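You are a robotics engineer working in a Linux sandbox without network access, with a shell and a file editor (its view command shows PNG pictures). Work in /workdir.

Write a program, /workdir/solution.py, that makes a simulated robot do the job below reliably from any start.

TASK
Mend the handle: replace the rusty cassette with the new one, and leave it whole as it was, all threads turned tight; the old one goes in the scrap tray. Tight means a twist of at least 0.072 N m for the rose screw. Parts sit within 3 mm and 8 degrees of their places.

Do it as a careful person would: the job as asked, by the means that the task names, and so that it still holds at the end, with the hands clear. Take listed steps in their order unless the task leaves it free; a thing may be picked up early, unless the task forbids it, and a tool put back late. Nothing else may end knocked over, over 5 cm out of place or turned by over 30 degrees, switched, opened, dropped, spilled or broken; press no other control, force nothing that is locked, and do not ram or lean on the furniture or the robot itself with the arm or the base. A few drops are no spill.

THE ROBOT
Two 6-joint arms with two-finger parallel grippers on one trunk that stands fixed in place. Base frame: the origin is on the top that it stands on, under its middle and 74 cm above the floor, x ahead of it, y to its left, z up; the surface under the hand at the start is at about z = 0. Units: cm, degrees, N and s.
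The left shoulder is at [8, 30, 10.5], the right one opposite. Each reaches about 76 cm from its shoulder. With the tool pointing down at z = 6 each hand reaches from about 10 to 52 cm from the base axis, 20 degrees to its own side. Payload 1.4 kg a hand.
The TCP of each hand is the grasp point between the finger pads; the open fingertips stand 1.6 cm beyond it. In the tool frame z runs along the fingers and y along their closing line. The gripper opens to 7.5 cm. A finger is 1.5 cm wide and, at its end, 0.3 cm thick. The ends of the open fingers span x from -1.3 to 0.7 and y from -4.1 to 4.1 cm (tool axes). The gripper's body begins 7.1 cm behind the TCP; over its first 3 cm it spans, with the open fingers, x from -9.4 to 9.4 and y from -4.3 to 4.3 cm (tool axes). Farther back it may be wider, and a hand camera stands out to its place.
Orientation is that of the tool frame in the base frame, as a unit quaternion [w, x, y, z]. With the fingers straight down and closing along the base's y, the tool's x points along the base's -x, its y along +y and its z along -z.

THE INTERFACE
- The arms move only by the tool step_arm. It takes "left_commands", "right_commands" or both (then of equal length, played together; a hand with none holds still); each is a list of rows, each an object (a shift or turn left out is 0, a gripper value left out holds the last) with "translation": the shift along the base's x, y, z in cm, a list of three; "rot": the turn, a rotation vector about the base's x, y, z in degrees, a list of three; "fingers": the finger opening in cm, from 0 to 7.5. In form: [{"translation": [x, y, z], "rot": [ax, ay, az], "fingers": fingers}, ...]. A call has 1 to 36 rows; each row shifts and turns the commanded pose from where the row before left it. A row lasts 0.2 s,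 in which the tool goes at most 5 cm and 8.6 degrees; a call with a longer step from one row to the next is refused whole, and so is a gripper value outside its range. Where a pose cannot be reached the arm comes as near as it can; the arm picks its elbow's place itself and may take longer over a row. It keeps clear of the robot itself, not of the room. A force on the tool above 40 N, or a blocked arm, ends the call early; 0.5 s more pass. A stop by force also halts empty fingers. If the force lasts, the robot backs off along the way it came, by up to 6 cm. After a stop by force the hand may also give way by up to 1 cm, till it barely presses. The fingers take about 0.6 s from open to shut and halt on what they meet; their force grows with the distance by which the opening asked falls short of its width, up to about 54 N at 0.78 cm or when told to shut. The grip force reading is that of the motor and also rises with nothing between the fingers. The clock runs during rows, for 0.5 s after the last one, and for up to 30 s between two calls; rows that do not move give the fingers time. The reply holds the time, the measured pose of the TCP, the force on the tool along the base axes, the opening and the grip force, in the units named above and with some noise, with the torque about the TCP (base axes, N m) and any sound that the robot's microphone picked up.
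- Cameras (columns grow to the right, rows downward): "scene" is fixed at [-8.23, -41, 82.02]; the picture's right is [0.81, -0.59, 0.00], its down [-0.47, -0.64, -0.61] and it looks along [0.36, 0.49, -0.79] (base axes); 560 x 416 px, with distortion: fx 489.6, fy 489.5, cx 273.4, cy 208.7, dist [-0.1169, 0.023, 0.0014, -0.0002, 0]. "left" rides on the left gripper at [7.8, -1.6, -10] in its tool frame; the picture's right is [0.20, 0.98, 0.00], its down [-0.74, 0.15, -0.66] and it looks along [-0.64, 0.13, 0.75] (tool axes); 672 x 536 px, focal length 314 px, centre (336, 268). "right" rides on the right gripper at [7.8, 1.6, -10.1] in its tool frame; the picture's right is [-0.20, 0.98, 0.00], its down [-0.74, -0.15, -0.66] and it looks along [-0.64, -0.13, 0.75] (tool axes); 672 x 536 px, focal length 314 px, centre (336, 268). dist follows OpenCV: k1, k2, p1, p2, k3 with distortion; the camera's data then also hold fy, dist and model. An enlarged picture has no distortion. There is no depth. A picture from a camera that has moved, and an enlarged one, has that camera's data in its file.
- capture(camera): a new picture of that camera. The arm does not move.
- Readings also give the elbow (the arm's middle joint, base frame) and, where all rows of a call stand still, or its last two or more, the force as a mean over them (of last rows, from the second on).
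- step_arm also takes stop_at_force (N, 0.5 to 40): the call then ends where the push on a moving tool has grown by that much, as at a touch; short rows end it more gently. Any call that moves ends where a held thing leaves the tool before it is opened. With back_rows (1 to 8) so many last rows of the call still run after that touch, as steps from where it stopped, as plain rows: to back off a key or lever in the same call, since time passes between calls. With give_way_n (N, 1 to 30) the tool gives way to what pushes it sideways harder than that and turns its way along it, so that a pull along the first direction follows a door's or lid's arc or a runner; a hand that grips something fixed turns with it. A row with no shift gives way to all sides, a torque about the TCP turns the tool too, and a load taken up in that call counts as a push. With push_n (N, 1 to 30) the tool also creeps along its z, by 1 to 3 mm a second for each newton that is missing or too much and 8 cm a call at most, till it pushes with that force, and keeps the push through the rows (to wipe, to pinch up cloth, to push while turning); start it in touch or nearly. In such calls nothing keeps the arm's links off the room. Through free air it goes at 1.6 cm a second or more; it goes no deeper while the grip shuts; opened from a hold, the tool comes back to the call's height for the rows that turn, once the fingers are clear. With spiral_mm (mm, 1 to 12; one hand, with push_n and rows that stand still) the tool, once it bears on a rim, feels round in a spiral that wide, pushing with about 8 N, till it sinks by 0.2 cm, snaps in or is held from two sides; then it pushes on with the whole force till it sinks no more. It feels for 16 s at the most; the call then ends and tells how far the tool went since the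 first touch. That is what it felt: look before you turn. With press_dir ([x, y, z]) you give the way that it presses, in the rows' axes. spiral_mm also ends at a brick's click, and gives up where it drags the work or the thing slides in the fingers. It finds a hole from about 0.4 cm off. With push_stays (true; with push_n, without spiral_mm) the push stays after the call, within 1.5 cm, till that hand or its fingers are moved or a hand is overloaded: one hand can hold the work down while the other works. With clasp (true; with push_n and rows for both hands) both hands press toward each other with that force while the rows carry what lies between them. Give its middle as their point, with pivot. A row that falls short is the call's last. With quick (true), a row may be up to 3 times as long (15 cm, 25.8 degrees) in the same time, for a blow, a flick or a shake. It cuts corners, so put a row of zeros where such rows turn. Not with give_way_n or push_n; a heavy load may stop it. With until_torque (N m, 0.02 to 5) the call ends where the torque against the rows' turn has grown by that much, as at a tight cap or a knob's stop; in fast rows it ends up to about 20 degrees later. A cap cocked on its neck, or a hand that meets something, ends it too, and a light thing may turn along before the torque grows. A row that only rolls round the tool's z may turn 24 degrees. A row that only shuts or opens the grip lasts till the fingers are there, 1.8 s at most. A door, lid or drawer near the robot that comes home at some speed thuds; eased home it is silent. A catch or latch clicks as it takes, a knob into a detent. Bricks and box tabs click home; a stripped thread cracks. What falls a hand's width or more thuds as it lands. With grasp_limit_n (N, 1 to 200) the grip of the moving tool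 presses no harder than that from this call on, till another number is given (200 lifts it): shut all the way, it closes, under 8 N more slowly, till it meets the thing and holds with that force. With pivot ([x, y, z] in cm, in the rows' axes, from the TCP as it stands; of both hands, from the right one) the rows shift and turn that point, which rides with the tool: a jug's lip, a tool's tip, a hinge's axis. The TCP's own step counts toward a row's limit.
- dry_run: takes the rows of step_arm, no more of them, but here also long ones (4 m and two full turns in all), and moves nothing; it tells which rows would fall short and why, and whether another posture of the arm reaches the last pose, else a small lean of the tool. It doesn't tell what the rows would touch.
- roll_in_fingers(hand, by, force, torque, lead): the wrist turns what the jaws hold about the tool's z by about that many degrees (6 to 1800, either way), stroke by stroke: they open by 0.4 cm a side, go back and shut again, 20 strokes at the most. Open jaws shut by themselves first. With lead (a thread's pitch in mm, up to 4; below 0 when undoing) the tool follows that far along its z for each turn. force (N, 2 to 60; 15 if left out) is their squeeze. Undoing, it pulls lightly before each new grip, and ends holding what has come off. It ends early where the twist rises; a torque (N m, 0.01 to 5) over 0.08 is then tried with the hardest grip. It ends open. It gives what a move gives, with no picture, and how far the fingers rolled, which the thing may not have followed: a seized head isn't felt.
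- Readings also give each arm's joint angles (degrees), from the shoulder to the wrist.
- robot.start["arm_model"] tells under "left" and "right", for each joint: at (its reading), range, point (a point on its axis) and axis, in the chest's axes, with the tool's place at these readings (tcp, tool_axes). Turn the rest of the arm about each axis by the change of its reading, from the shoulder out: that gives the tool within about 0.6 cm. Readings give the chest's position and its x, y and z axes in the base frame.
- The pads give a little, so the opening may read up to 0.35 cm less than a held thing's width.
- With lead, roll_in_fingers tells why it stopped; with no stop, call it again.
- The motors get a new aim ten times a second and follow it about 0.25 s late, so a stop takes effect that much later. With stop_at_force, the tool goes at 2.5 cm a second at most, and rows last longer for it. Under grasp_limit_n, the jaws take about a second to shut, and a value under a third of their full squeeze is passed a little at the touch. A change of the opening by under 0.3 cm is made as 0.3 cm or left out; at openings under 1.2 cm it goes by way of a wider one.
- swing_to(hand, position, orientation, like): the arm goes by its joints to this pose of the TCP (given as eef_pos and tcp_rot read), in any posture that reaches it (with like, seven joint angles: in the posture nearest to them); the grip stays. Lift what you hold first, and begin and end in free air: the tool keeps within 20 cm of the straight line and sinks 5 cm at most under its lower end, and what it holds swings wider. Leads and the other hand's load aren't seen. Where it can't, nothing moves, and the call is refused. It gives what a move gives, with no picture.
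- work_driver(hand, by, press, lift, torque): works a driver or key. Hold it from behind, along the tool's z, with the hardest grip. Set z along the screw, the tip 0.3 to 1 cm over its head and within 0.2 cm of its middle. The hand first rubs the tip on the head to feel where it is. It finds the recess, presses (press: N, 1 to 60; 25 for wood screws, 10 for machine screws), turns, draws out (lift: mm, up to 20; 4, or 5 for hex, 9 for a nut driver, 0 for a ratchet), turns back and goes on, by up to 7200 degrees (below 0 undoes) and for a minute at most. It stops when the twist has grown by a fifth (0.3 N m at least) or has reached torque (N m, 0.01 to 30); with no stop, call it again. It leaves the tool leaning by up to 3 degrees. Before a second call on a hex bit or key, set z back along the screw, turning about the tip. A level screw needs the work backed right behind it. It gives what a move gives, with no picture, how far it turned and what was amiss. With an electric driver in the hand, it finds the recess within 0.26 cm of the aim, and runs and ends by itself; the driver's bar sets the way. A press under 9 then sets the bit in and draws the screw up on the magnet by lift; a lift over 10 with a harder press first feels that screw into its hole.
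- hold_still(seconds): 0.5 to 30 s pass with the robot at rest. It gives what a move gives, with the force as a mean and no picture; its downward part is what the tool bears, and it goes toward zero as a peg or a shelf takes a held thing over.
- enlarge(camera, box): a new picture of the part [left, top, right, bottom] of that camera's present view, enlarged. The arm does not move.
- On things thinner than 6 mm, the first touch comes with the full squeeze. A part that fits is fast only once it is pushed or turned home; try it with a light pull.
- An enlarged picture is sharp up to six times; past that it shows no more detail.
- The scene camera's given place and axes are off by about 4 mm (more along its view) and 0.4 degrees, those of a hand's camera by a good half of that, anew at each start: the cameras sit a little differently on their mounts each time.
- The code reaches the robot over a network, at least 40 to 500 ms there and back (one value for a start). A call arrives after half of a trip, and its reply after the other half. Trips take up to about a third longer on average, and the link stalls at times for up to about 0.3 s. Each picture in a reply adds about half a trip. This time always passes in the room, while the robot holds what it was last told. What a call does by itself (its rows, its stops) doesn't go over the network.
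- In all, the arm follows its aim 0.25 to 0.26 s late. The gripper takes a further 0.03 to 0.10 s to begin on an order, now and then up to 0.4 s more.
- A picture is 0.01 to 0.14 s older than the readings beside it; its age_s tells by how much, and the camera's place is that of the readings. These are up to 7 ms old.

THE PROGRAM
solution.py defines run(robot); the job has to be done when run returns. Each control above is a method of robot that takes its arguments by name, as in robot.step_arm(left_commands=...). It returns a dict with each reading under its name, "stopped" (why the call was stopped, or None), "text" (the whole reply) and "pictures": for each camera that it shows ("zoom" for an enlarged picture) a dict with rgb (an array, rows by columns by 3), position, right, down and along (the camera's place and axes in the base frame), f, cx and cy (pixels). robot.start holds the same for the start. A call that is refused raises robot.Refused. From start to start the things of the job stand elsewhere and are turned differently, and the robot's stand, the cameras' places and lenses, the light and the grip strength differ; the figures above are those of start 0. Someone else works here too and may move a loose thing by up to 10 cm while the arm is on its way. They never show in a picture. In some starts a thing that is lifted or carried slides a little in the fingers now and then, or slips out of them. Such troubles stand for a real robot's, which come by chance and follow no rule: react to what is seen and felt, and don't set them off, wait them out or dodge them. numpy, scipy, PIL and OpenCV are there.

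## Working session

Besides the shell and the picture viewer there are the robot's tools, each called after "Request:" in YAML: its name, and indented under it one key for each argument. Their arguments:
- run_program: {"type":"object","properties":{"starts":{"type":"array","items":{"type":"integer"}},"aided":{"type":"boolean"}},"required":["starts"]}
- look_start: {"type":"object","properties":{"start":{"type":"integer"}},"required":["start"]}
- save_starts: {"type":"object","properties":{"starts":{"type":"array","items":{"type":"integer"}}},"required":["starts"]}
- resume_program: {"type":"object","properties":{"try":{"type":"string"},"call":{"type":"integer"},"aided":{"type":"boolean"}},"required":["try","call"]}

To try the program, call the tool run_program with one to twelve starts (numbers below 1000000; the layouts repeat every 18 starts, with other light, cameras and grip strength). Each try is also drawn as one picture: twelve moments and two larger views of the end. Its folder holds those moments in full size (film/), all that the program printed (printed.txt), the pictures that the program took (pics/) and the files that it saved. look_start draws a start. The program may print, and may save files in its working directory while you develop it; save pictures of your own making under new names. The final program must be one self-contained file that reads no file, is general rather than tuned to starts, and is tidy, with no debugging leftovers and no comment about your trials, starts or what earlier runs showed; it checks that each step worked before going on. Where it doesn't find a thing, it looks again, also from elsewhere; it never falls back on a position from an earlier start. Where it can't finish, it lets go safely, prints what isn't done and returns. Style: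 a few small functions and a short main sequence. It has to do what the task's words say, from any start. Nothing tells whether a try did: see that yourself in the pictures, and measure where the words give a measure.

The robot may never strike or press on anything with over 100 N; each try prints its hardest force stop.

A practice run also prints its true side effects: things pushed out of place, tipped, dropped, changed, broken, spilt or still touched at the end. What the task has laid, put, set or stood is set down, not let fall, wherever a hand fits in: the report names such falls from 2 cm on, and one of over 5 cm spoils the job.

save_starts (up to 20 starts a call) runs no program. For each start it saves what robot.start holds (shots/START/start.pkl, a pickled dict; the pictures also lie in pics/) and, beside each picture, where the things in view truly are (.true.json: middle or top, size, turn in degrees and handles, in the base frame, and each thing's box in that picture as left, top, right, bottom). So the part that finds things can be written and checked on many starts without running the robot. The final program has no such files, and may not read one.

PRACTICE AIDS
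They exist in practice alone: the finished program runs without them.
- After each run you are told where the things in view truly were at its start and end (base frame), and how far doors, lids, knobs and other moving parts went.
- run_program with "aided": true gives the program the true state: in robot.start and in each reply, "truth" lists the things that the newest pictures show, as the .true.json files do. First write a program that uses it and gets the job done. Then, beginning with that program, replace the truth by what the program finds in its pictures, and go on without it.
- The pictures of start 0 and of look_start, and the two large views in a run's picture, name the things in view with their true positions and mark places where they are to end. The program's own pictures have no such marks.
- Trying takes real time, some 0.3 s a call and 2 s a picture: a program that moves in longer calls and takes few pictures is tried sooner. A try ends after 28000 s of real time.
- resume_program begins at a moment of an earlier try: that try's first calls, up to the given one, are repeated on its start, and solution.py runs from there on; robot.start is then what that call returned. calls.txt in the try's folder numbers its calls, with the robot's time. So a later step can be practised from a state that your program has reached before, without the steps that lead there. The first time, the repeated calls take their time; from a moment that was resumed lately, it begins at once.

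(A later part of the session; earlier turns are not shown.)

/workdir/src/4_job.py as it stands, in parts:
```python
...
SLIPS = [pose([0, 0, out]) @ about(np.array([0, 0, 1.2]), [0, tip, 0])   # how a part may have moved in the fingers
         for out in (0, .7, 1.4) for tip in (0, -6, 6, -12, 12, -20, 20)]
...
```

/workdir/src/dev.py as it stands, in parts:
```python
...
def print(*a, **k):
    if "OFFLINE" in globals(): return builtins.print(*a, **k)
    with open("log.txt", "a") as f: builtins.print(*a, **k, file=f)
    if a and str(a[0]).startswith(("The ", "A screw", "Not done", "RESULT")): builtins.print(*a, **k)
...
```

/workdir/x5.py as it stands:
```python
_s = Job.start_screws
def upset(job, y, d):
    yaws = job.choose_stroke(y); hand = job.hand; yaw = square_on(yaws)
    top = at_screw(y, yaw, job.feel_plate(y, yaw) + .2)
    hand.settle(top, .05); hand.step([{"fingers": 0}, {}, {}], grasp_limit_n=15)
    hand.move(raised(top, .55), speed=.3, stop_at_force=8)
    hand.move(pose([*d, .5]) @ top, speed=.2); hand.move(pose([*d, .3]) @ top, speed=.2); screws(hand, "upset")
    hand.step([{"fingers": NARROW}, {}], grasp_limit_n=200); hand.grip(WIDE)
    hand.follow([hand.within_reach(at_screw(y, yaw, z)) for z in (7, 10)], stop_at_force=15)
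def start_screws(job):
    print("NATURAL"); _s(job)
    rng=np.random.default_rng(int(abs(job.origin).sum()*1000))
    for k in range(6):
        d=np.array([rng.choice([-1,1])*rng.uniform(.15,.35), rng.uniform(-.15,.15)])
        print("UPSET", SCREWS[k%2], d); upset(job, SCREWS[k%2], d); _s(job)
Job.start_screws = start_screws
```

```bash
cd /workdir
cat > ins3.py <<'E'
import sys,re
for d in sys.argv[1:]:
    L=open(d+'/log.txt').read().split('\n'); o=[]; n=0
    for i,l in enumerate(L):
        m=re.findall(r'\(\[([^\]]*)\], (\d+), ([\d.]+)',l)
        def scr(): return ' '.join(f"({x[0].split(',')[0]},{x[0].split(',')[1].strip()},t{x[1]},z{x[2]})" for x in m[2:] if x[1]!='0' or x[2]!='3.3') or 'ok'
        if l.startswith('NATURAL'): o.append('NAT')
        if l.startswith('UPSET'): o.append('\n  UP'+l[5:].replace(' ','')); n=0
        n+=l.startswith('truly')
        if n>3: continue
        if l.startswith('truly') and L[i-1].startswith('HEADS 6.2'): o.append('S:'+scr())
        if l.startswith('   light grip'): o.append('w'+l.split()[2])
        if l.startswith('gripped'): o.append('g:'+scr())
        if l.startswith('stirred'): o.append('st:'+scr())
    print(d[-3:],' '.join(o))
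E
python3 ins3.py runs/035_start{110,118,120,121,122,124,125,126,127,130,133} | sed 's/-0\.0/0/g; s/0\.0/0/g; s/0\././g' | cut -c1-330
```

```text
110 NAT S:ok 
  UP1.8[.1502] S:(.2,1.8,t8,z3.2) w.85 g:ok st:ok S:ok 
  UP-1.8[-.3308] S:ok 
  UP1.8[-.3308] S:(.8,3.3,t128,z3.5) (.2,-1.9,t5,z3.2) w0 g:(.8,3.4,t126,z3.5) (.2,-1.9,t5,z3.2) st:(.8,3.4,t126,z3.5) (.2,-1.9,t5,z3.2) S:(2.8,3.3,t84,z3.1) (.2,-1.9,t5,z3.2) w0 g:(2.8,3.3,t84,z3.1) (.2,-1.9,t5,z3.2) st:(2.8,3.3,t84,z3.1) (.2,-1.9,t5,z3.2) S:(2.8,3.3,t84,z3.1) (.2,-1.9,t5,z3.2) w0 g:(2.8,3.3,t84,z3.1) (.2,-1.9,
118 NAT S:(-.2,1.8,t12,z3.4) w0 g:(-.4,1.3,t3,z3.9) st:(-.5,1.2,t13,z4.5) S:(-1.0,1.5,t55,z4.4) S:(-1.2,1.5,t82,z4.7)
120 NAT S:ok 
  UP1.8[-.3307] S:ok 
  UP-1.8[.2108] S:(-.2,-1.7,t13,z3.3) w.84 g:ok st:ok S:ok 
  UP1.8[.19-.11] S:ok 
  UP-1.8[-.25-.14] S:ok 
  UP1.8[-.33-.13] S:ok 
  UP-1.8[.33-.11] S:ok
121 NAT S:ok 
  UP1.8[-.16.12] S:(.1,1.7,t18,z3.3) w.79 g:(-.1,1.7,t10,z3.4) st:(-.1,1.7,t10,z3.4) S:(.2,1.7,t18,z3.3) w.82 g:(-.1,1.7,t9,z3.5) st:(-.1,1.7,t10,z3.4) S:(-.1,1.7,t10,z3.4) w.82 g:(0,1.7,t11,z3.4) st:(0,1.7,t11,z3.4)
122 NAT S:ok 
  UP1.8[.32.14] S:(.3,1.9,t0,z3.5) w.78 g:(.1,1.9,t5,z3.5) st:(.2,1.9,t5,z3.5) S:(-.2,1.8,t4,z3.3) w1.08 g:(2.4,3.1,t84,z3.2) st:(2.4,3.1,t84,z3.1) S:(2.4,3.1,t84,z3.1) w0 g:(2.4,3.1,t84,z3.1) st:(2.4,3.1,t84,z3.1)
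124 NAT S:ok 
  UP1.8[.2101] S:(-2.1,6.1,t84,z3.1) w0 g:(-2.1,6.1,t84,z3.1) st:(-2.1,6.1,t84,z3.1) S:(-2.1,6.1,t84,z3.1) w0 g:(-2.1,6.1,t84,z3.1) st:(-2.1,6.1,t84,z3.1) S:(-2.1,6.1,t84,z3.1) w0 g:(-2.1,6.1,t84,z3.1) st:(-2.1,6.1,t84,z3.1)
125 NAT S:(.1,2.0,t18,z4.3) w.83 g:(0,2.1,t18,z4.3) st:(0,2.1,t18,z4.3) S:(-.1,1.9,t10,z3.4) w.83 g:(0,1.9,t9,z3.4) st:(.1,1.9,t8,z3.4) S:(.1,1.9,t9,z3.4) w.83 g:(.1,1.9,t9,z3.4) st:(.1,1.9,t9,z3.4)
126 NAT S:(-.2,-1.8,t11,z3.4) w.84 g:(0,-1.7,t9,z3.4) st:(-.1,-1.7,t11,z3.4) S:(-.1,-1.7,t11,z3.4) w.84 g:(-.1,-1.7,t10,z3.4) st:(-.2,-1.7,t12,z3.4) S:(-.2,-1.7,t11,z3.4) w.84 g:(-.1,-1.7,t10,z3.4) st:(-.1,-1.7,t11,z3.4)
127 NAT S:ok 
  UP1.8[.305] S:(.1,1.9,t17,z3.4) w.83 g:(0,1.9,t8,z3.5) st:(.1,1.9,t6,z3.5) S:(-.2,1.7,t17,z3.4) w.83 g:(.1,1.7,t9,z3.4) st:(0,1.7,t10,z3.4) S:(0,1.7,t10,z3.4) w.83 g:(0,1.7,t9,z3.4) st:(.1,1.7,t10,z3.4)
130 NAT S:ok 
  UP1.8[-.3408] S:ok 
  UP-1.8[.22-.13] S:(.2,-1.8,t11,z3.2) w.86 g:(.2,-1.9,t20,z3.4) st:(.3,-1.9,t23,z3.3) S:(.3,-1.9,t22,z3.3) w.84 g:(0,-1.9,t7,z3.4) st:(.1,-1.8,t7,z3.4) S:ok 
  UP1.8[-.3301] S:ok 
  UP-1.8[.3202] S:(-.4,-1.6,t42,z4.3) w.3 g:(-.3,-1.5,t24,z4.3) st:(-.3,-1.5,t24,z4.2) S:ok 
  UP1.8[.34-.13] S:ok 
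  UP-1.8[.16.13] S:(-.2,-1.7,t17,z3.3) w.84 g:(0,-1.7,t10,z3.4) st:(0,-1.7,t11,z3.4) S:(0,-1.7,t10,z3.4) w.84 g:(0,-1.7,t10,z3.4) st:(-.1,-1.7,t11,z3.4) S:(-.1,-1.7,t11,z3.4) w.84 g:(0,-1.7,t9,z3.4) st:(0,-1.7,t10,z3.4)
133 NAT S:ok 
  UP1.8[.305] S:(.2,1.7,t8,z3.2) w.77 g:(0,1.9,t10,z3.4) st:(0,1.9,t9,z3.4) S:(0,1.9,t10,z3.4) w.86 g:(0,1.9,t10,z3.5) st:(0,1.9,t10,z3.4) S:(0,1.9,t10,z3.4) w.84 g:(.1,1.9,t10,z3.4) st:(.1,1.9,t10,z3.4)
```

```bash
cd /workdir
grep -A22 "to \[0.  0.  4.5\]" runs/035_start125/log.txt | grep -v door | cut -c1-200 | sed 's/0\.0,/0,/g' | head -22; grep "see new" runs/035_start*/log.txt | grep "\[0.  0.  3.5\]" | cut -c11-140
```

```text
   to [0.  0.  4.5] 0 yaw 30 658.8 call 328
   see plate [0.03 0.08 9.15] -0 -> [0.05 0.08 0.06] [ 0.2 -0.2 -0.1] 0.82 | err [ 0.1 -0.   0. ] -0 
   lowered [-0.7 -0.3  0.1] [ 0.04 -0.03  0.06] [0.01 0.2  0.22]
   line up 2.06 [ 0.07 -0.07] [ 0.15 -0.1 ] -1.2 [-0.7 -0.3  0.1]
hanging        [([0, 0, 4.0], 0, 3.5, 90.0), ([0, 0, 7.0], 0, 6.6, -90.0), ([0, 1.7, 6.3], 0, 4.9), ([0.1, -1.9, 6.3], 0, 4.9)] [-0.7 -0.3  0.1]
   line up 2.07 [-0.   -0.05] [-0.03 -0.07] 0.4 [ 2.3 -0.6 -0.5]
hanging        [([0, 0, 4.0], 0, 3.5, 90.0), ([0, 0, 7.0], 0, 6.5, -91.0), ([0, 1.8, 6.3], 0, 4.9), ([0, -1.8, 6.3], 0, 4.8)] [ 2.3 -0.6 -0.5]
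   line up 2.12 [ 0.05 -0.05] [ 0.05 -0.07] 0.0 [-0.1  0.  -1.1]
hanging        [([0, 0, 4.0], 0, 3.5, 90.0), ([0, 0, 7.0], 0, 6.6, -91.0), ([0, 1.8, 6.4], 0, 4.9), ([0, -1.9, 6.4], 0, 4.9)] [-0.1  0.  -1.1]
   line up 2.08 [-0.05  0.05] [-0.03  0.03] -0.4 [ 1.2  0.2 -0.6]
hanging        [([0, 0, 4.0], 0, 3.5, 90.0), ([0, 0, 7.0], 0, 6.6, -91.0), ([0, 1.8, 6.3], 0, 4.9), ([0, -1.8, 6.3], 0, 4.9)] [ 1.2  0.2 -0.6]
   lowered [ 0.2  0.3 -0.2] [ 0.05 -0.01  0.16] [ 0.11  0.03 -0.11]
   line up 1.07 [ 0.12 -0.02] [ 0.1  -0.05] 0.4 [ 0.2  0.3 -0.2]
hanging        [([0, 0, 4.0], 0, 3.5, 90.0), ([0, 0, 6.0], 0, 5.6, -91.0), ([0.1, 1.8, 5.3], 0, 3.9), ([0, -1.8, 5.3], 0, 3.9)] [ 0.2  0.3 -0.2]
   line up 1.1 [-0.    0.08] [-0.    0.05] 0.0 [-0.2 -1.  -1.2]
hanging        [([0, 0, 4.0], 0, 3.5, 90.0), ([0, 0, 6.0], 0, 5.6, -91.0), ([0, 1.8, 5.3], 0, 3.9), ([0, -1.8, 5.3], 0, 3.9)] [-0.2 -1.  -1.2]
   line up 1.0 [-0.03  0.03] [-0.03  0.  ] 0.0 [ 1.3  0.1 -0.9]
hanging        [([0, 0, 4.0], 0, 3.5, 90.0), ([0, 0, 5.9], 0, 5.5, -91.0), ([0, 1.8, 5.2], 0, 3.8), ([0, -1.9, 5.2], 0, 3.8)] [ 1.3  0.1 -0.9]
   lowered [2.2 0.2 5.5] [ 0.26  0.11 -0.06] [ 0.34 -0.86  0.13]
   see plate [0.  0.  4.5] 0 -> [ 0.   -0.07  0.03] [ 0.1  0.2 -0.3] 0.82 | err [ 0.  -0.1  0. ] -0 
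tart110/log.txt:   see new cassette [0.  0.  3.5] -180 -> [-0.02  0.    0.1 ] [-0.1 -0.1  0.1] 0.85 | err [-0.   0.   0.1] 0 
tart118/log.txt:   see new cassette [0.  0.  3.5] 0 -> [0.01 0.08 0.06] [0.1 0.2 0.3] 0.87 | err [0.  0.1 0.1] 0 
tart120/log.txt:   see new cassette [0.  0.  3.5] 0 -> [-0.03 -0.07 -0.  ] [-0.1  0.4 -0.2] 0.87 | err [-0.  -0.1 -0. ] -0 
tart121/log.txt:   see new cassette [0.  0.  3.5] 0 -> [-0.08  0.06  0.11] [ 0.2  0.3 -0.1] 0.88 | err [-0.1  0.1  0.1] -0 
tart122/log.txt:   see new cassette [0.  0.  3.5] 0 -> [-0.02  0.11  0.08] [0.4 0.2 0.8] 0.85 | err [-0.   0.1  0.1] -0 
tart124/log.txt:   see new cassette [0.  0.  3.5] -180 -> [-0.1  -0.08  0.12] [-0.   0.4  0. ] 0.87 | err [-0.1 -0.1  0.1] 0 
tart125/log.txt:   see new cassette [0.  0.  3.5] 0 -> [ 0.04 -0.06  0.04] [0.2 0.3 0. ] 0.89 | err [ 0.  -0.1  0. ] 0 
tart126/log.txt:   see new cassette [0.  0.  3.5] -180 -> [ 0.02 -0.04  0.09] [-0.1  0.1  0.1] 0.87 | err [ 0.  -0.   0.1] 0 
tart127/log.txt:   see new cassette [0.  0.  3.5] 0 -> [ 0.07 -0.09  0.06] [-0.1  0.1 -0.1] 0.85 | err [ 0.1 -0.1  0.1] -0 
tart130/log.txt:   see new cassette [0.  0.  3.5] 0 -> [ 0.03 -0.01  0.02] [ 0.   0.6 -0.3] 0.84 | err [ 0. -0.  0.] -0 
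tart133/log.txt:   see new cassette [0.  0.  3.5] 0 -> [-0.   -0.07  0.14] [-0.  -0.2 -0. ] 0.88 | err [-0.  -0.1  0.1] -0 
```

```bash
cd /workdir && wc -l src/*.py && cat build.sh && cat src/1_geo.py src/3_hand.py
```

```text
  106 src/1_geo.py
  151 src/2_see.py
  257 src/2_shape.py
  261 src/3_hand.py
  592 src/4_job.py
   73 src/dev.py
    8 src/dev_end.py
 1448 total
if [ "$1" = final ]; then cat src/[1-4]_*.py | grep -v '#DEV$' > solution.py; else cat src/[1-4]_*.py src/dev.py $@ src/dev_end.py > solution.py; fi
python3 -m py_compile solution.py
"""Replace the rusty spring cassette of a door handle.

Lever and cover are pulled off, the screws are undone with the fingertips and travel in the rose
plate, the cassettes are swapped, and all is put back. Units are cm, degrees and N. Poses are 4x4
matrices in the door's frame: the base's axes, with the origin on the table under the spindle.
"""
from contextlib import suppress
from dataclasses import dataclass
from itertools import chain, groupby, islice

import cv2
import numpy as np
from numpy.linalg import inv, norm
from scipy import ndimage
from scipy.optimize import least_squares
from scipy.spatial.transform import Rotation

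DOOR_TOP, PLATE_TOP, SPINDLE_TOP = 3.5, 5.3, 8.5
DOOR = np.array([[-7, -6, DOOR_TOP], [7, -6, DOOR_TOP], [7, 15, DOOR_TOP], [-7, 15, DOOR_TOP]])
SCREWS = (1.8, -1.8)        # their places along y
PITCH, THREAD = .08, 6.6    # a screw's rise a turn, and its turns from tight to loose
TIGHT_TOP, LOOSE_TOP = 5.7, 6.2   # the height of a screw's top
TIP = 1.6                   # from the TCP to the fingertips
TIGHT = 0.072               # N m


class Failed(Exception):
    """A step did not work."""


class Stuck(Failed):
    """A part does not come off."""


# ---------------------------------------------------------------- geometry

def rot(vector):
    return cv2.Rodrigues(np.radians(np.asarray(vector, float)))[0]


def rotvec(R):
    return np.degrees(cv2.Rodrigues(R)[0].ravel())


def pose(p=(0, 0, 0), R=np.eye(3)):
    T = np.eye(4)
    T[:3, :3], T[:3, 3] = R, p
    return T


def flat(x, y, z, yaw=0):
    return pose([x, y, z], rot([0, 0, yaw]))


def nudge(x):
    return pose(x[:3], rot(x[3:6]))


def about(point, vector):
    R = rot(vector)
    return pose(point - R @ point, R)


def raised(T, dz):
    return pose([0, 0, dz]) @ T


def down(yaw, lean=0):
    """Fingers down, the camera looking toward yaw, and the fingers leaning that way."""
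    return rot([0, 0, yaw]) @ rot([0, -lean, 0]) @ np.diag([-1.0, 1, -1])


def apply(T, points):
    return np.asarray(points, float) @ T[:3, :3].T + T[:3, 3]


def unit(v):
    return v / np.maximum(norm(v, axis=-1, keepdims=True), 1e-9)


def wrap(angle, period=360):
    return (angle + period / 2) % period - period / 2


def heading(v):
    return np.degrees(np.arctan2(v[1], v[0]))


def yaw_of(T):
    return heading(T[:, 1]) - 90


def tilt_of(T):
    return np.degrees(np.arccos(np.clip(T[2, 2], -1, 1)))


def grid(*axes):
    return np.stack(np.meshgrid(*axes, indexing="ij"), -1).reshape(-1, len(axes))


def outside(points, x0, x1, y0, y1):
    """How far the points lie outside a rectangle, seen from above."""
    x, y = points[..., 0], points[..., 1]
    return np.hypot(x - np.clip(x, x0, x1), y - np.clip(y, y0, y1))


# ---------------------------------------------------------------- the arms

JOINTS = [0, 1, 3, 4, 5, 6]
SPARE = [2, 2, 2, 2, 2, 6]  # kept from the joints' ends
# How far the readings may be off: joints, camera mount, base, sag and wrist, which last, and the
# play of the tool's pose, which changes with the posture.
DOUBT = np.r_[1, .7, 1.2, 3, 3, 4, [.17] * 3, [.2] * 3, 1.5, 1.5, .7, .5, [.3] * 3, [.06] * 3, [.2] * 3]
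MOUNT, PLAY = slice(6, 12), slice(19, 25)
TRAVEL = 13.6               # at this height of the TCP, hand and load clear everything


class Hand:
    """One arm, which learns from its camera how far its readings are from the truth."""

    def __init__(self, robot, side):
        self.robot, self.side = robot, side
        model, chest = robot.start["arm_model"][side], np.array(robot.start["chest position"])
        self.axis, self.point, self.zero, self.range = (
            np.array(model[key])[JOINTS] for key in ("axis", "point", "at", "range"))
        self.point = self.point + chest
        axes = Rotation.from_matrix(np.transpose(model["tool_axes"])).as_matrix()
        self.rest = pose(model["tcp"] + chest, axes)
        self.origin = np.zeros(3)
        self.error, self.cov, self.learnt_at = np.zeros(len(DOUBT)), np.diag(DOUBT ** 2), np.zeros(6)
        self.heard = ""
        self.take(robot.start)
        self.aim = self.read
        self.wide = self.view(robot.start["pictures"][side])

    def take(self, reply):
        w, x, y, z = reply[self.side + "_tcp_rot"]
        self.read = pose(reply[self.side + "_eef_pos"], Rotation.from_quat([x, y, z, w]).as_matrix())
        self.q = np.array(reply[self.side + "_joint angles"])[JOINTS]
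        self.width = reply[self.side + "_grip_width"]
        self.force = np.array(reply.get(self.side + "_mean force", reply[self.side + "_force"]))
        self.twist = reply[self.side + "_moment"][2]
        self.heard += str(reply.get("heard", ""))
        self.stopped = reply.get("stopped")
        self.reply = reply  #DEV

    def chain(self, q):
        """The tool's pose at these joint angles, and each joint's axis and place."""
        T, axes, points = np.eye(4), [], []
        for axis, point, turn in zip(self.axis, self.point, q - self.zero):
            axes.append(T[:3, :3] @ axis)
            points.append(apply(T, point))
            T = T @ about(point, axis * turn)
        return T @ self.rest, np.array(axes), np.array(points)

    def joints(self, read):
        """The joint angles for a pose, or None."""
        q, azimuth = self.zero.copy(), heading(read[:3, 3] - self.point[0])
        q[0], q[5] = azimuth * self.axis[0, 2], wrap(yaw_of(read) - azimuth) * self.axis[5, 2]
        for _ in range(12):
            T, axes, points = self.chain(q)
            miss = np.r_[read[:3, 3] - T[:3, 3], rotvec(read[:3, :3] @ T[:3, :3].T)]
            if abs(miss).max() < .01:
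                return q
            J = np.r_[np.radians(np.cross(axes, T[:3, 3] - points)).T, axes.T]
            step = np.linalg.solve(J.T @ J + 1e-6 * np.eye(6), J.T @ miss)
            q = q + step * min(1, 25 / abs(step).max())
        return None

    def fading(self, q):
        keep = np.ones(len(DOUBT))
        keep[PLAY] = np.exp(-norm((q - self.learnt_at) * [1, 1, 1, 1, 1, .2]) / 15)
        return keep

    def true(self, read, q, error=None):
        """Where the tool truly is when it reads so."""
        e = self.error * self.fading(q) if error is None else error
        _, axes, points = self.chain(q)
        turns = e[:6].copy()
        turns[1] += e[15] * (norm(points[3, :2] - points[0, :2]) / 35 - 1)
        T = pose(e[12:15] - self.origin)
        for axis, point, turn in zip(axes, points, turns):
            T = T @ about(point, axis * turn)
        T = T @ pose(e[16:19] @ [axes[4], np.cross(axes[5], axes[4]), axes[5]]) @ read
        return pose(T[:3, 3] + e[19:22], rot(e[22:25]) @ T[:3, :3])

    @property
    def tool(self):
        return self.true(self.read, self.q)

    @property
    def base(self):
        return self.point[0] - self.origin

    def order(self, goal):
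        """The reading at which the tool truly is at the goal, and its joint angles or None."""
        read, q = pose(self.origin) @ goal, self.q
        for _ in range(2):
            read = read @ inv(self.true(read, q)) @ goal
            q = self.joints(read)
            if q is None:
                return read, None
        return read @ inv(self.true(read, q)) @ goal, q

    def reaches(self, goal):
        q = self.order(goal)[1]
        return q is not None and q[2] > 20 and np.all(np.minimum(q - self.range[:, 0], self.range[:, 1] - q) > SPARE)

    def effort(self, goal):
        """Grows with the reach and with the wrist's roll."""
        out = goal[:2, 3] - self.base[:2]
        return norm(out) / 2 + abs(wrap(yaw_of(goal) - heading(out))) / 15

    def within_reach(self, goal):
        """The goal, leant outward as far as the arm needs that."""
        x, y = unit(goal[:2, 3] - self.base[:2])
        for lean in range(0, 46, 3):
            leant = about(goal[:3, 3], [lean * y, -lean * x, 0]) @ goal
            if self.reaches(leant):
                return leant
        raise Failed(f"the {self.side} hand cannot reach {goal[:3, 3].round(1)}")

    def hover(self, T, height):
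        return self.within_reach(raised(T, height - T[2, 3]))

    # ---- moving

    def step(self, rows, **options):
        """Plays rows while the other hand holds its pose. Tells whether they ran to the end."""
        for i in range(0, len(rows), 36):
            commands = {side + "_commands": [{}] * len(rows[i:i + 36]) for side in ("left", "right")}
            commands[self.side + "_commands"] = rows[i:i + 36]
            reply = self.robot.step_arm(**commands, **options)
            self.take(reply)
            if self.stopped or "out of reach" in reply["text"]:
                print("   stop:", (reply["stopped"] or reply["text"].split("out of reach")[1].split("\n")[0])[:200 - 120 * bool(self.stopped)], self.tool[:3, 3])  #DEV
                self.aim = self.read
                return False
        return True

    def rows(self, goals, speed=2.5, turn=8.4):
        """The rows that lead straight from goal to goal."""
        rows = []
        for goal in goals:
            read = self.order(goal)[0]
            rows += rows_between(self.aim, read, speed, turn)
            self.aim = read
        return rows

    def follow(self, goals, speed=2.5, **options):
        return self.step(self.rows(goals, speed) + [{}], **options)

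    def travel(self, goal, fingers=None):
        """Up, across and down to the goal, leaning outward wherever the arm needs that."""
        goals = [self.within_reach(goal)]
        if norm((goal - self.tool)[:2, 3]) > 1.5 or abs(wrap(yaw_of(goal) - yaw_of(self.tool))) > 20:
            height = max(TRAVEL, goal[2, 3])
            a, b = (self.order(self.hover(T, height))[1] for T in (self.tool, goal))
            way = np.linspace(a, b, int(abs(b - a).max() / 24) + 2)
            goals = [self.hover(self.true(self.chain(q)[0], q), height) for q in way] + goals
        rows = self.rows(goals, 3)
        if fingers is not None:
            rows[len(rows) // 2]["fingers"] = fingers
        if not self.step(rows + [{}]):
            raise Failed(f"the {self.side} hand was stopped on its way")

    def move(self, goal, **options):
        return self.follow([goal], **options)

    def settle(self, goal, within=.07):
        """In free air: takes out what the soft joints have left of the way to the goal."""
        read = self.order(goal)[0]
        rows = rows_between(self.aim, read)
        self.aim = read
        if norm(rows[0]["translation"]) > .03 or norm(rows[0]["rot"]) > .2:
            self.step(rows + [{}])
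        for gain in (.9, .7, .6):
            shift, turn = read[:3, 3] - self.read[:3, 3], rotvec(read[:3, :3] @ self.read[:3, :3].T)
            if norm(shift) < within and norm(turn) < .7:
                break
            self.step(rows_between(pose(), nudge(gain * np.r_[shift, turn])) + [{}])

    def rise(self, height):
        self.move(self.hover(self.tool, max(height, self.tool[2, 3])), speed=.8)

    def stand_aside(self):
        """Folds the arm to its own side, where it is out of the other's way."""
        self.travel(flat(*self.base[:2], 0, 40 * np.sign(self.point[0, 1])) @ pose([24, 0, 15], down(0)), fingers=7.5)

    def grip(self, opening):
        self.step([{"fingers": opening}, {}, {}])

    # ---- seeing

    def view(self, picture):
        view = View(picture)
        view.mount = inv(self.read) @ view.T
        view.T = self.camera(view)
        return view

    def camera(self, view):
        return self.tool @ view.mount @ nudge(self.error[MOUNT])

    def look(self):
        self.wide = self.view(self.robot.capture(camera=self.side)["pictures"][self.side])
        return self.wide

    def zoom(self, points, margin):
        """An enlarged picture of the points and so many cm round them."""
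        wide, points = self.wide, np.reshape(points, (-1, 3))
        wide.T = self.camera(wide)
        pixels = np.clip(wide.project(points), 0, wide.size)
        span = np.ptp(pixels, axis=0) + 2 * margin * wide.scale(points.mean(0))
        half = wide.size / 2 * np.clip(max(span / wide.size), 1 / 6, .9)
        middle = np.clip((pixels.min(0) + pixels.max(0)) / 2, half, wide.size - half)
        box = [int(round(edge)) for edge in np.r_[middle - half, middle + half]]
        return self.view(self.robot.enlarge(camera=self.side, box=box)["pictures"]["zoom"])

    def learn(self, view, misfit):
        """Kalman update of the arm's errors by misfit(tool, camera), unless that is implausible."""
        keep = self.fading(self.q)
        root = np.linalg.cholesky(self.cov * np.outer(keep, keep) + np.diag(DOUBT ** 2 * (1 - keep ** 2) + 1e-10))

        def residuals(z):
            error = self.error * keep + root @ z
            tool = self.true(self.read, self.q, error)
            return np.r_[misfit(tool, tool @ view.mount @ nudge(error[MOUNT])), z]

        fit = least_squares(residuals, np.zeros(len(DOUBT)), method="lm", ftol=1e-3)
        self.cost = fit.cost  #DEV
        if fit.cost > 14:
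            return False
        self.error, self.learnt_at = self.error * keep + root @ fit.x, self.q
        self.cov = root @ inv(fit.jac.T @ fit.jac) @ root.T
        view.T = self.camera(view)
        return True

    def sight_door(self, first=False):
        """Corrects the arm's errors by the door's edges. Tells whether enough of them were seen."""
        view = self.look()
        before = self.tool  #DEV
        if first:
            view.T = inv(match_door(view, grid(*[np.arange(-5, 5, .5)] * 2, [0], [-8, -4, 0, 4, 8]))) @ view.T
        edges = door_edges(view, 24 if first else 10)
        for kept in [edges] + [edges[:i] + edges[i + 1:] for i in range(len(edges))]:
            if len(kept) >= (3 if first else 2) and self.learn(view, lambda _, camera: edge_misfit(camera, kept)):
                print("   door", self.side, len(kept), "of", len(edges), round(self.cost, 1), self.tool[:3, 3] - before[:3, 3], rotvec(self.tool[:3, :3] @ before[:3, :3].T))  #DEV
                return True
        print("   door NOT SEEN", self.side, len(edges)); dump("nodoor", self, view)  #DEV
        return False

    def sight_tip(self, side):
        """Corrects the camera's place on the hand by one fingertip."""
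        corner = np.array([.57, side * (self.width / 2 + .15), TIP])
        view = self.zoom(apply(self.tool, corner), 0)
        pixel = fingertip(view)
        dump("tip", self, view)  #DEV
        return pixel is not None and self.learn(
            view, lambda tool, camera: (view.project(apply(tool, corner), camera) - pixel) / 2.5)


def rows_between(a, b, longest=4.5, widest=8.4):
    shift, turn = b[:3, 3] - a[:3, 3], rotvec(b[:3, :3] @ a[:3, :3].T)
    count = int(max(norm(shift) / longest, norm(turn) / widest)) + 1
    return [{"translation": (shift / count).tolist(), "rot": (turn / count).tolist()} for _ in range(count)]
```

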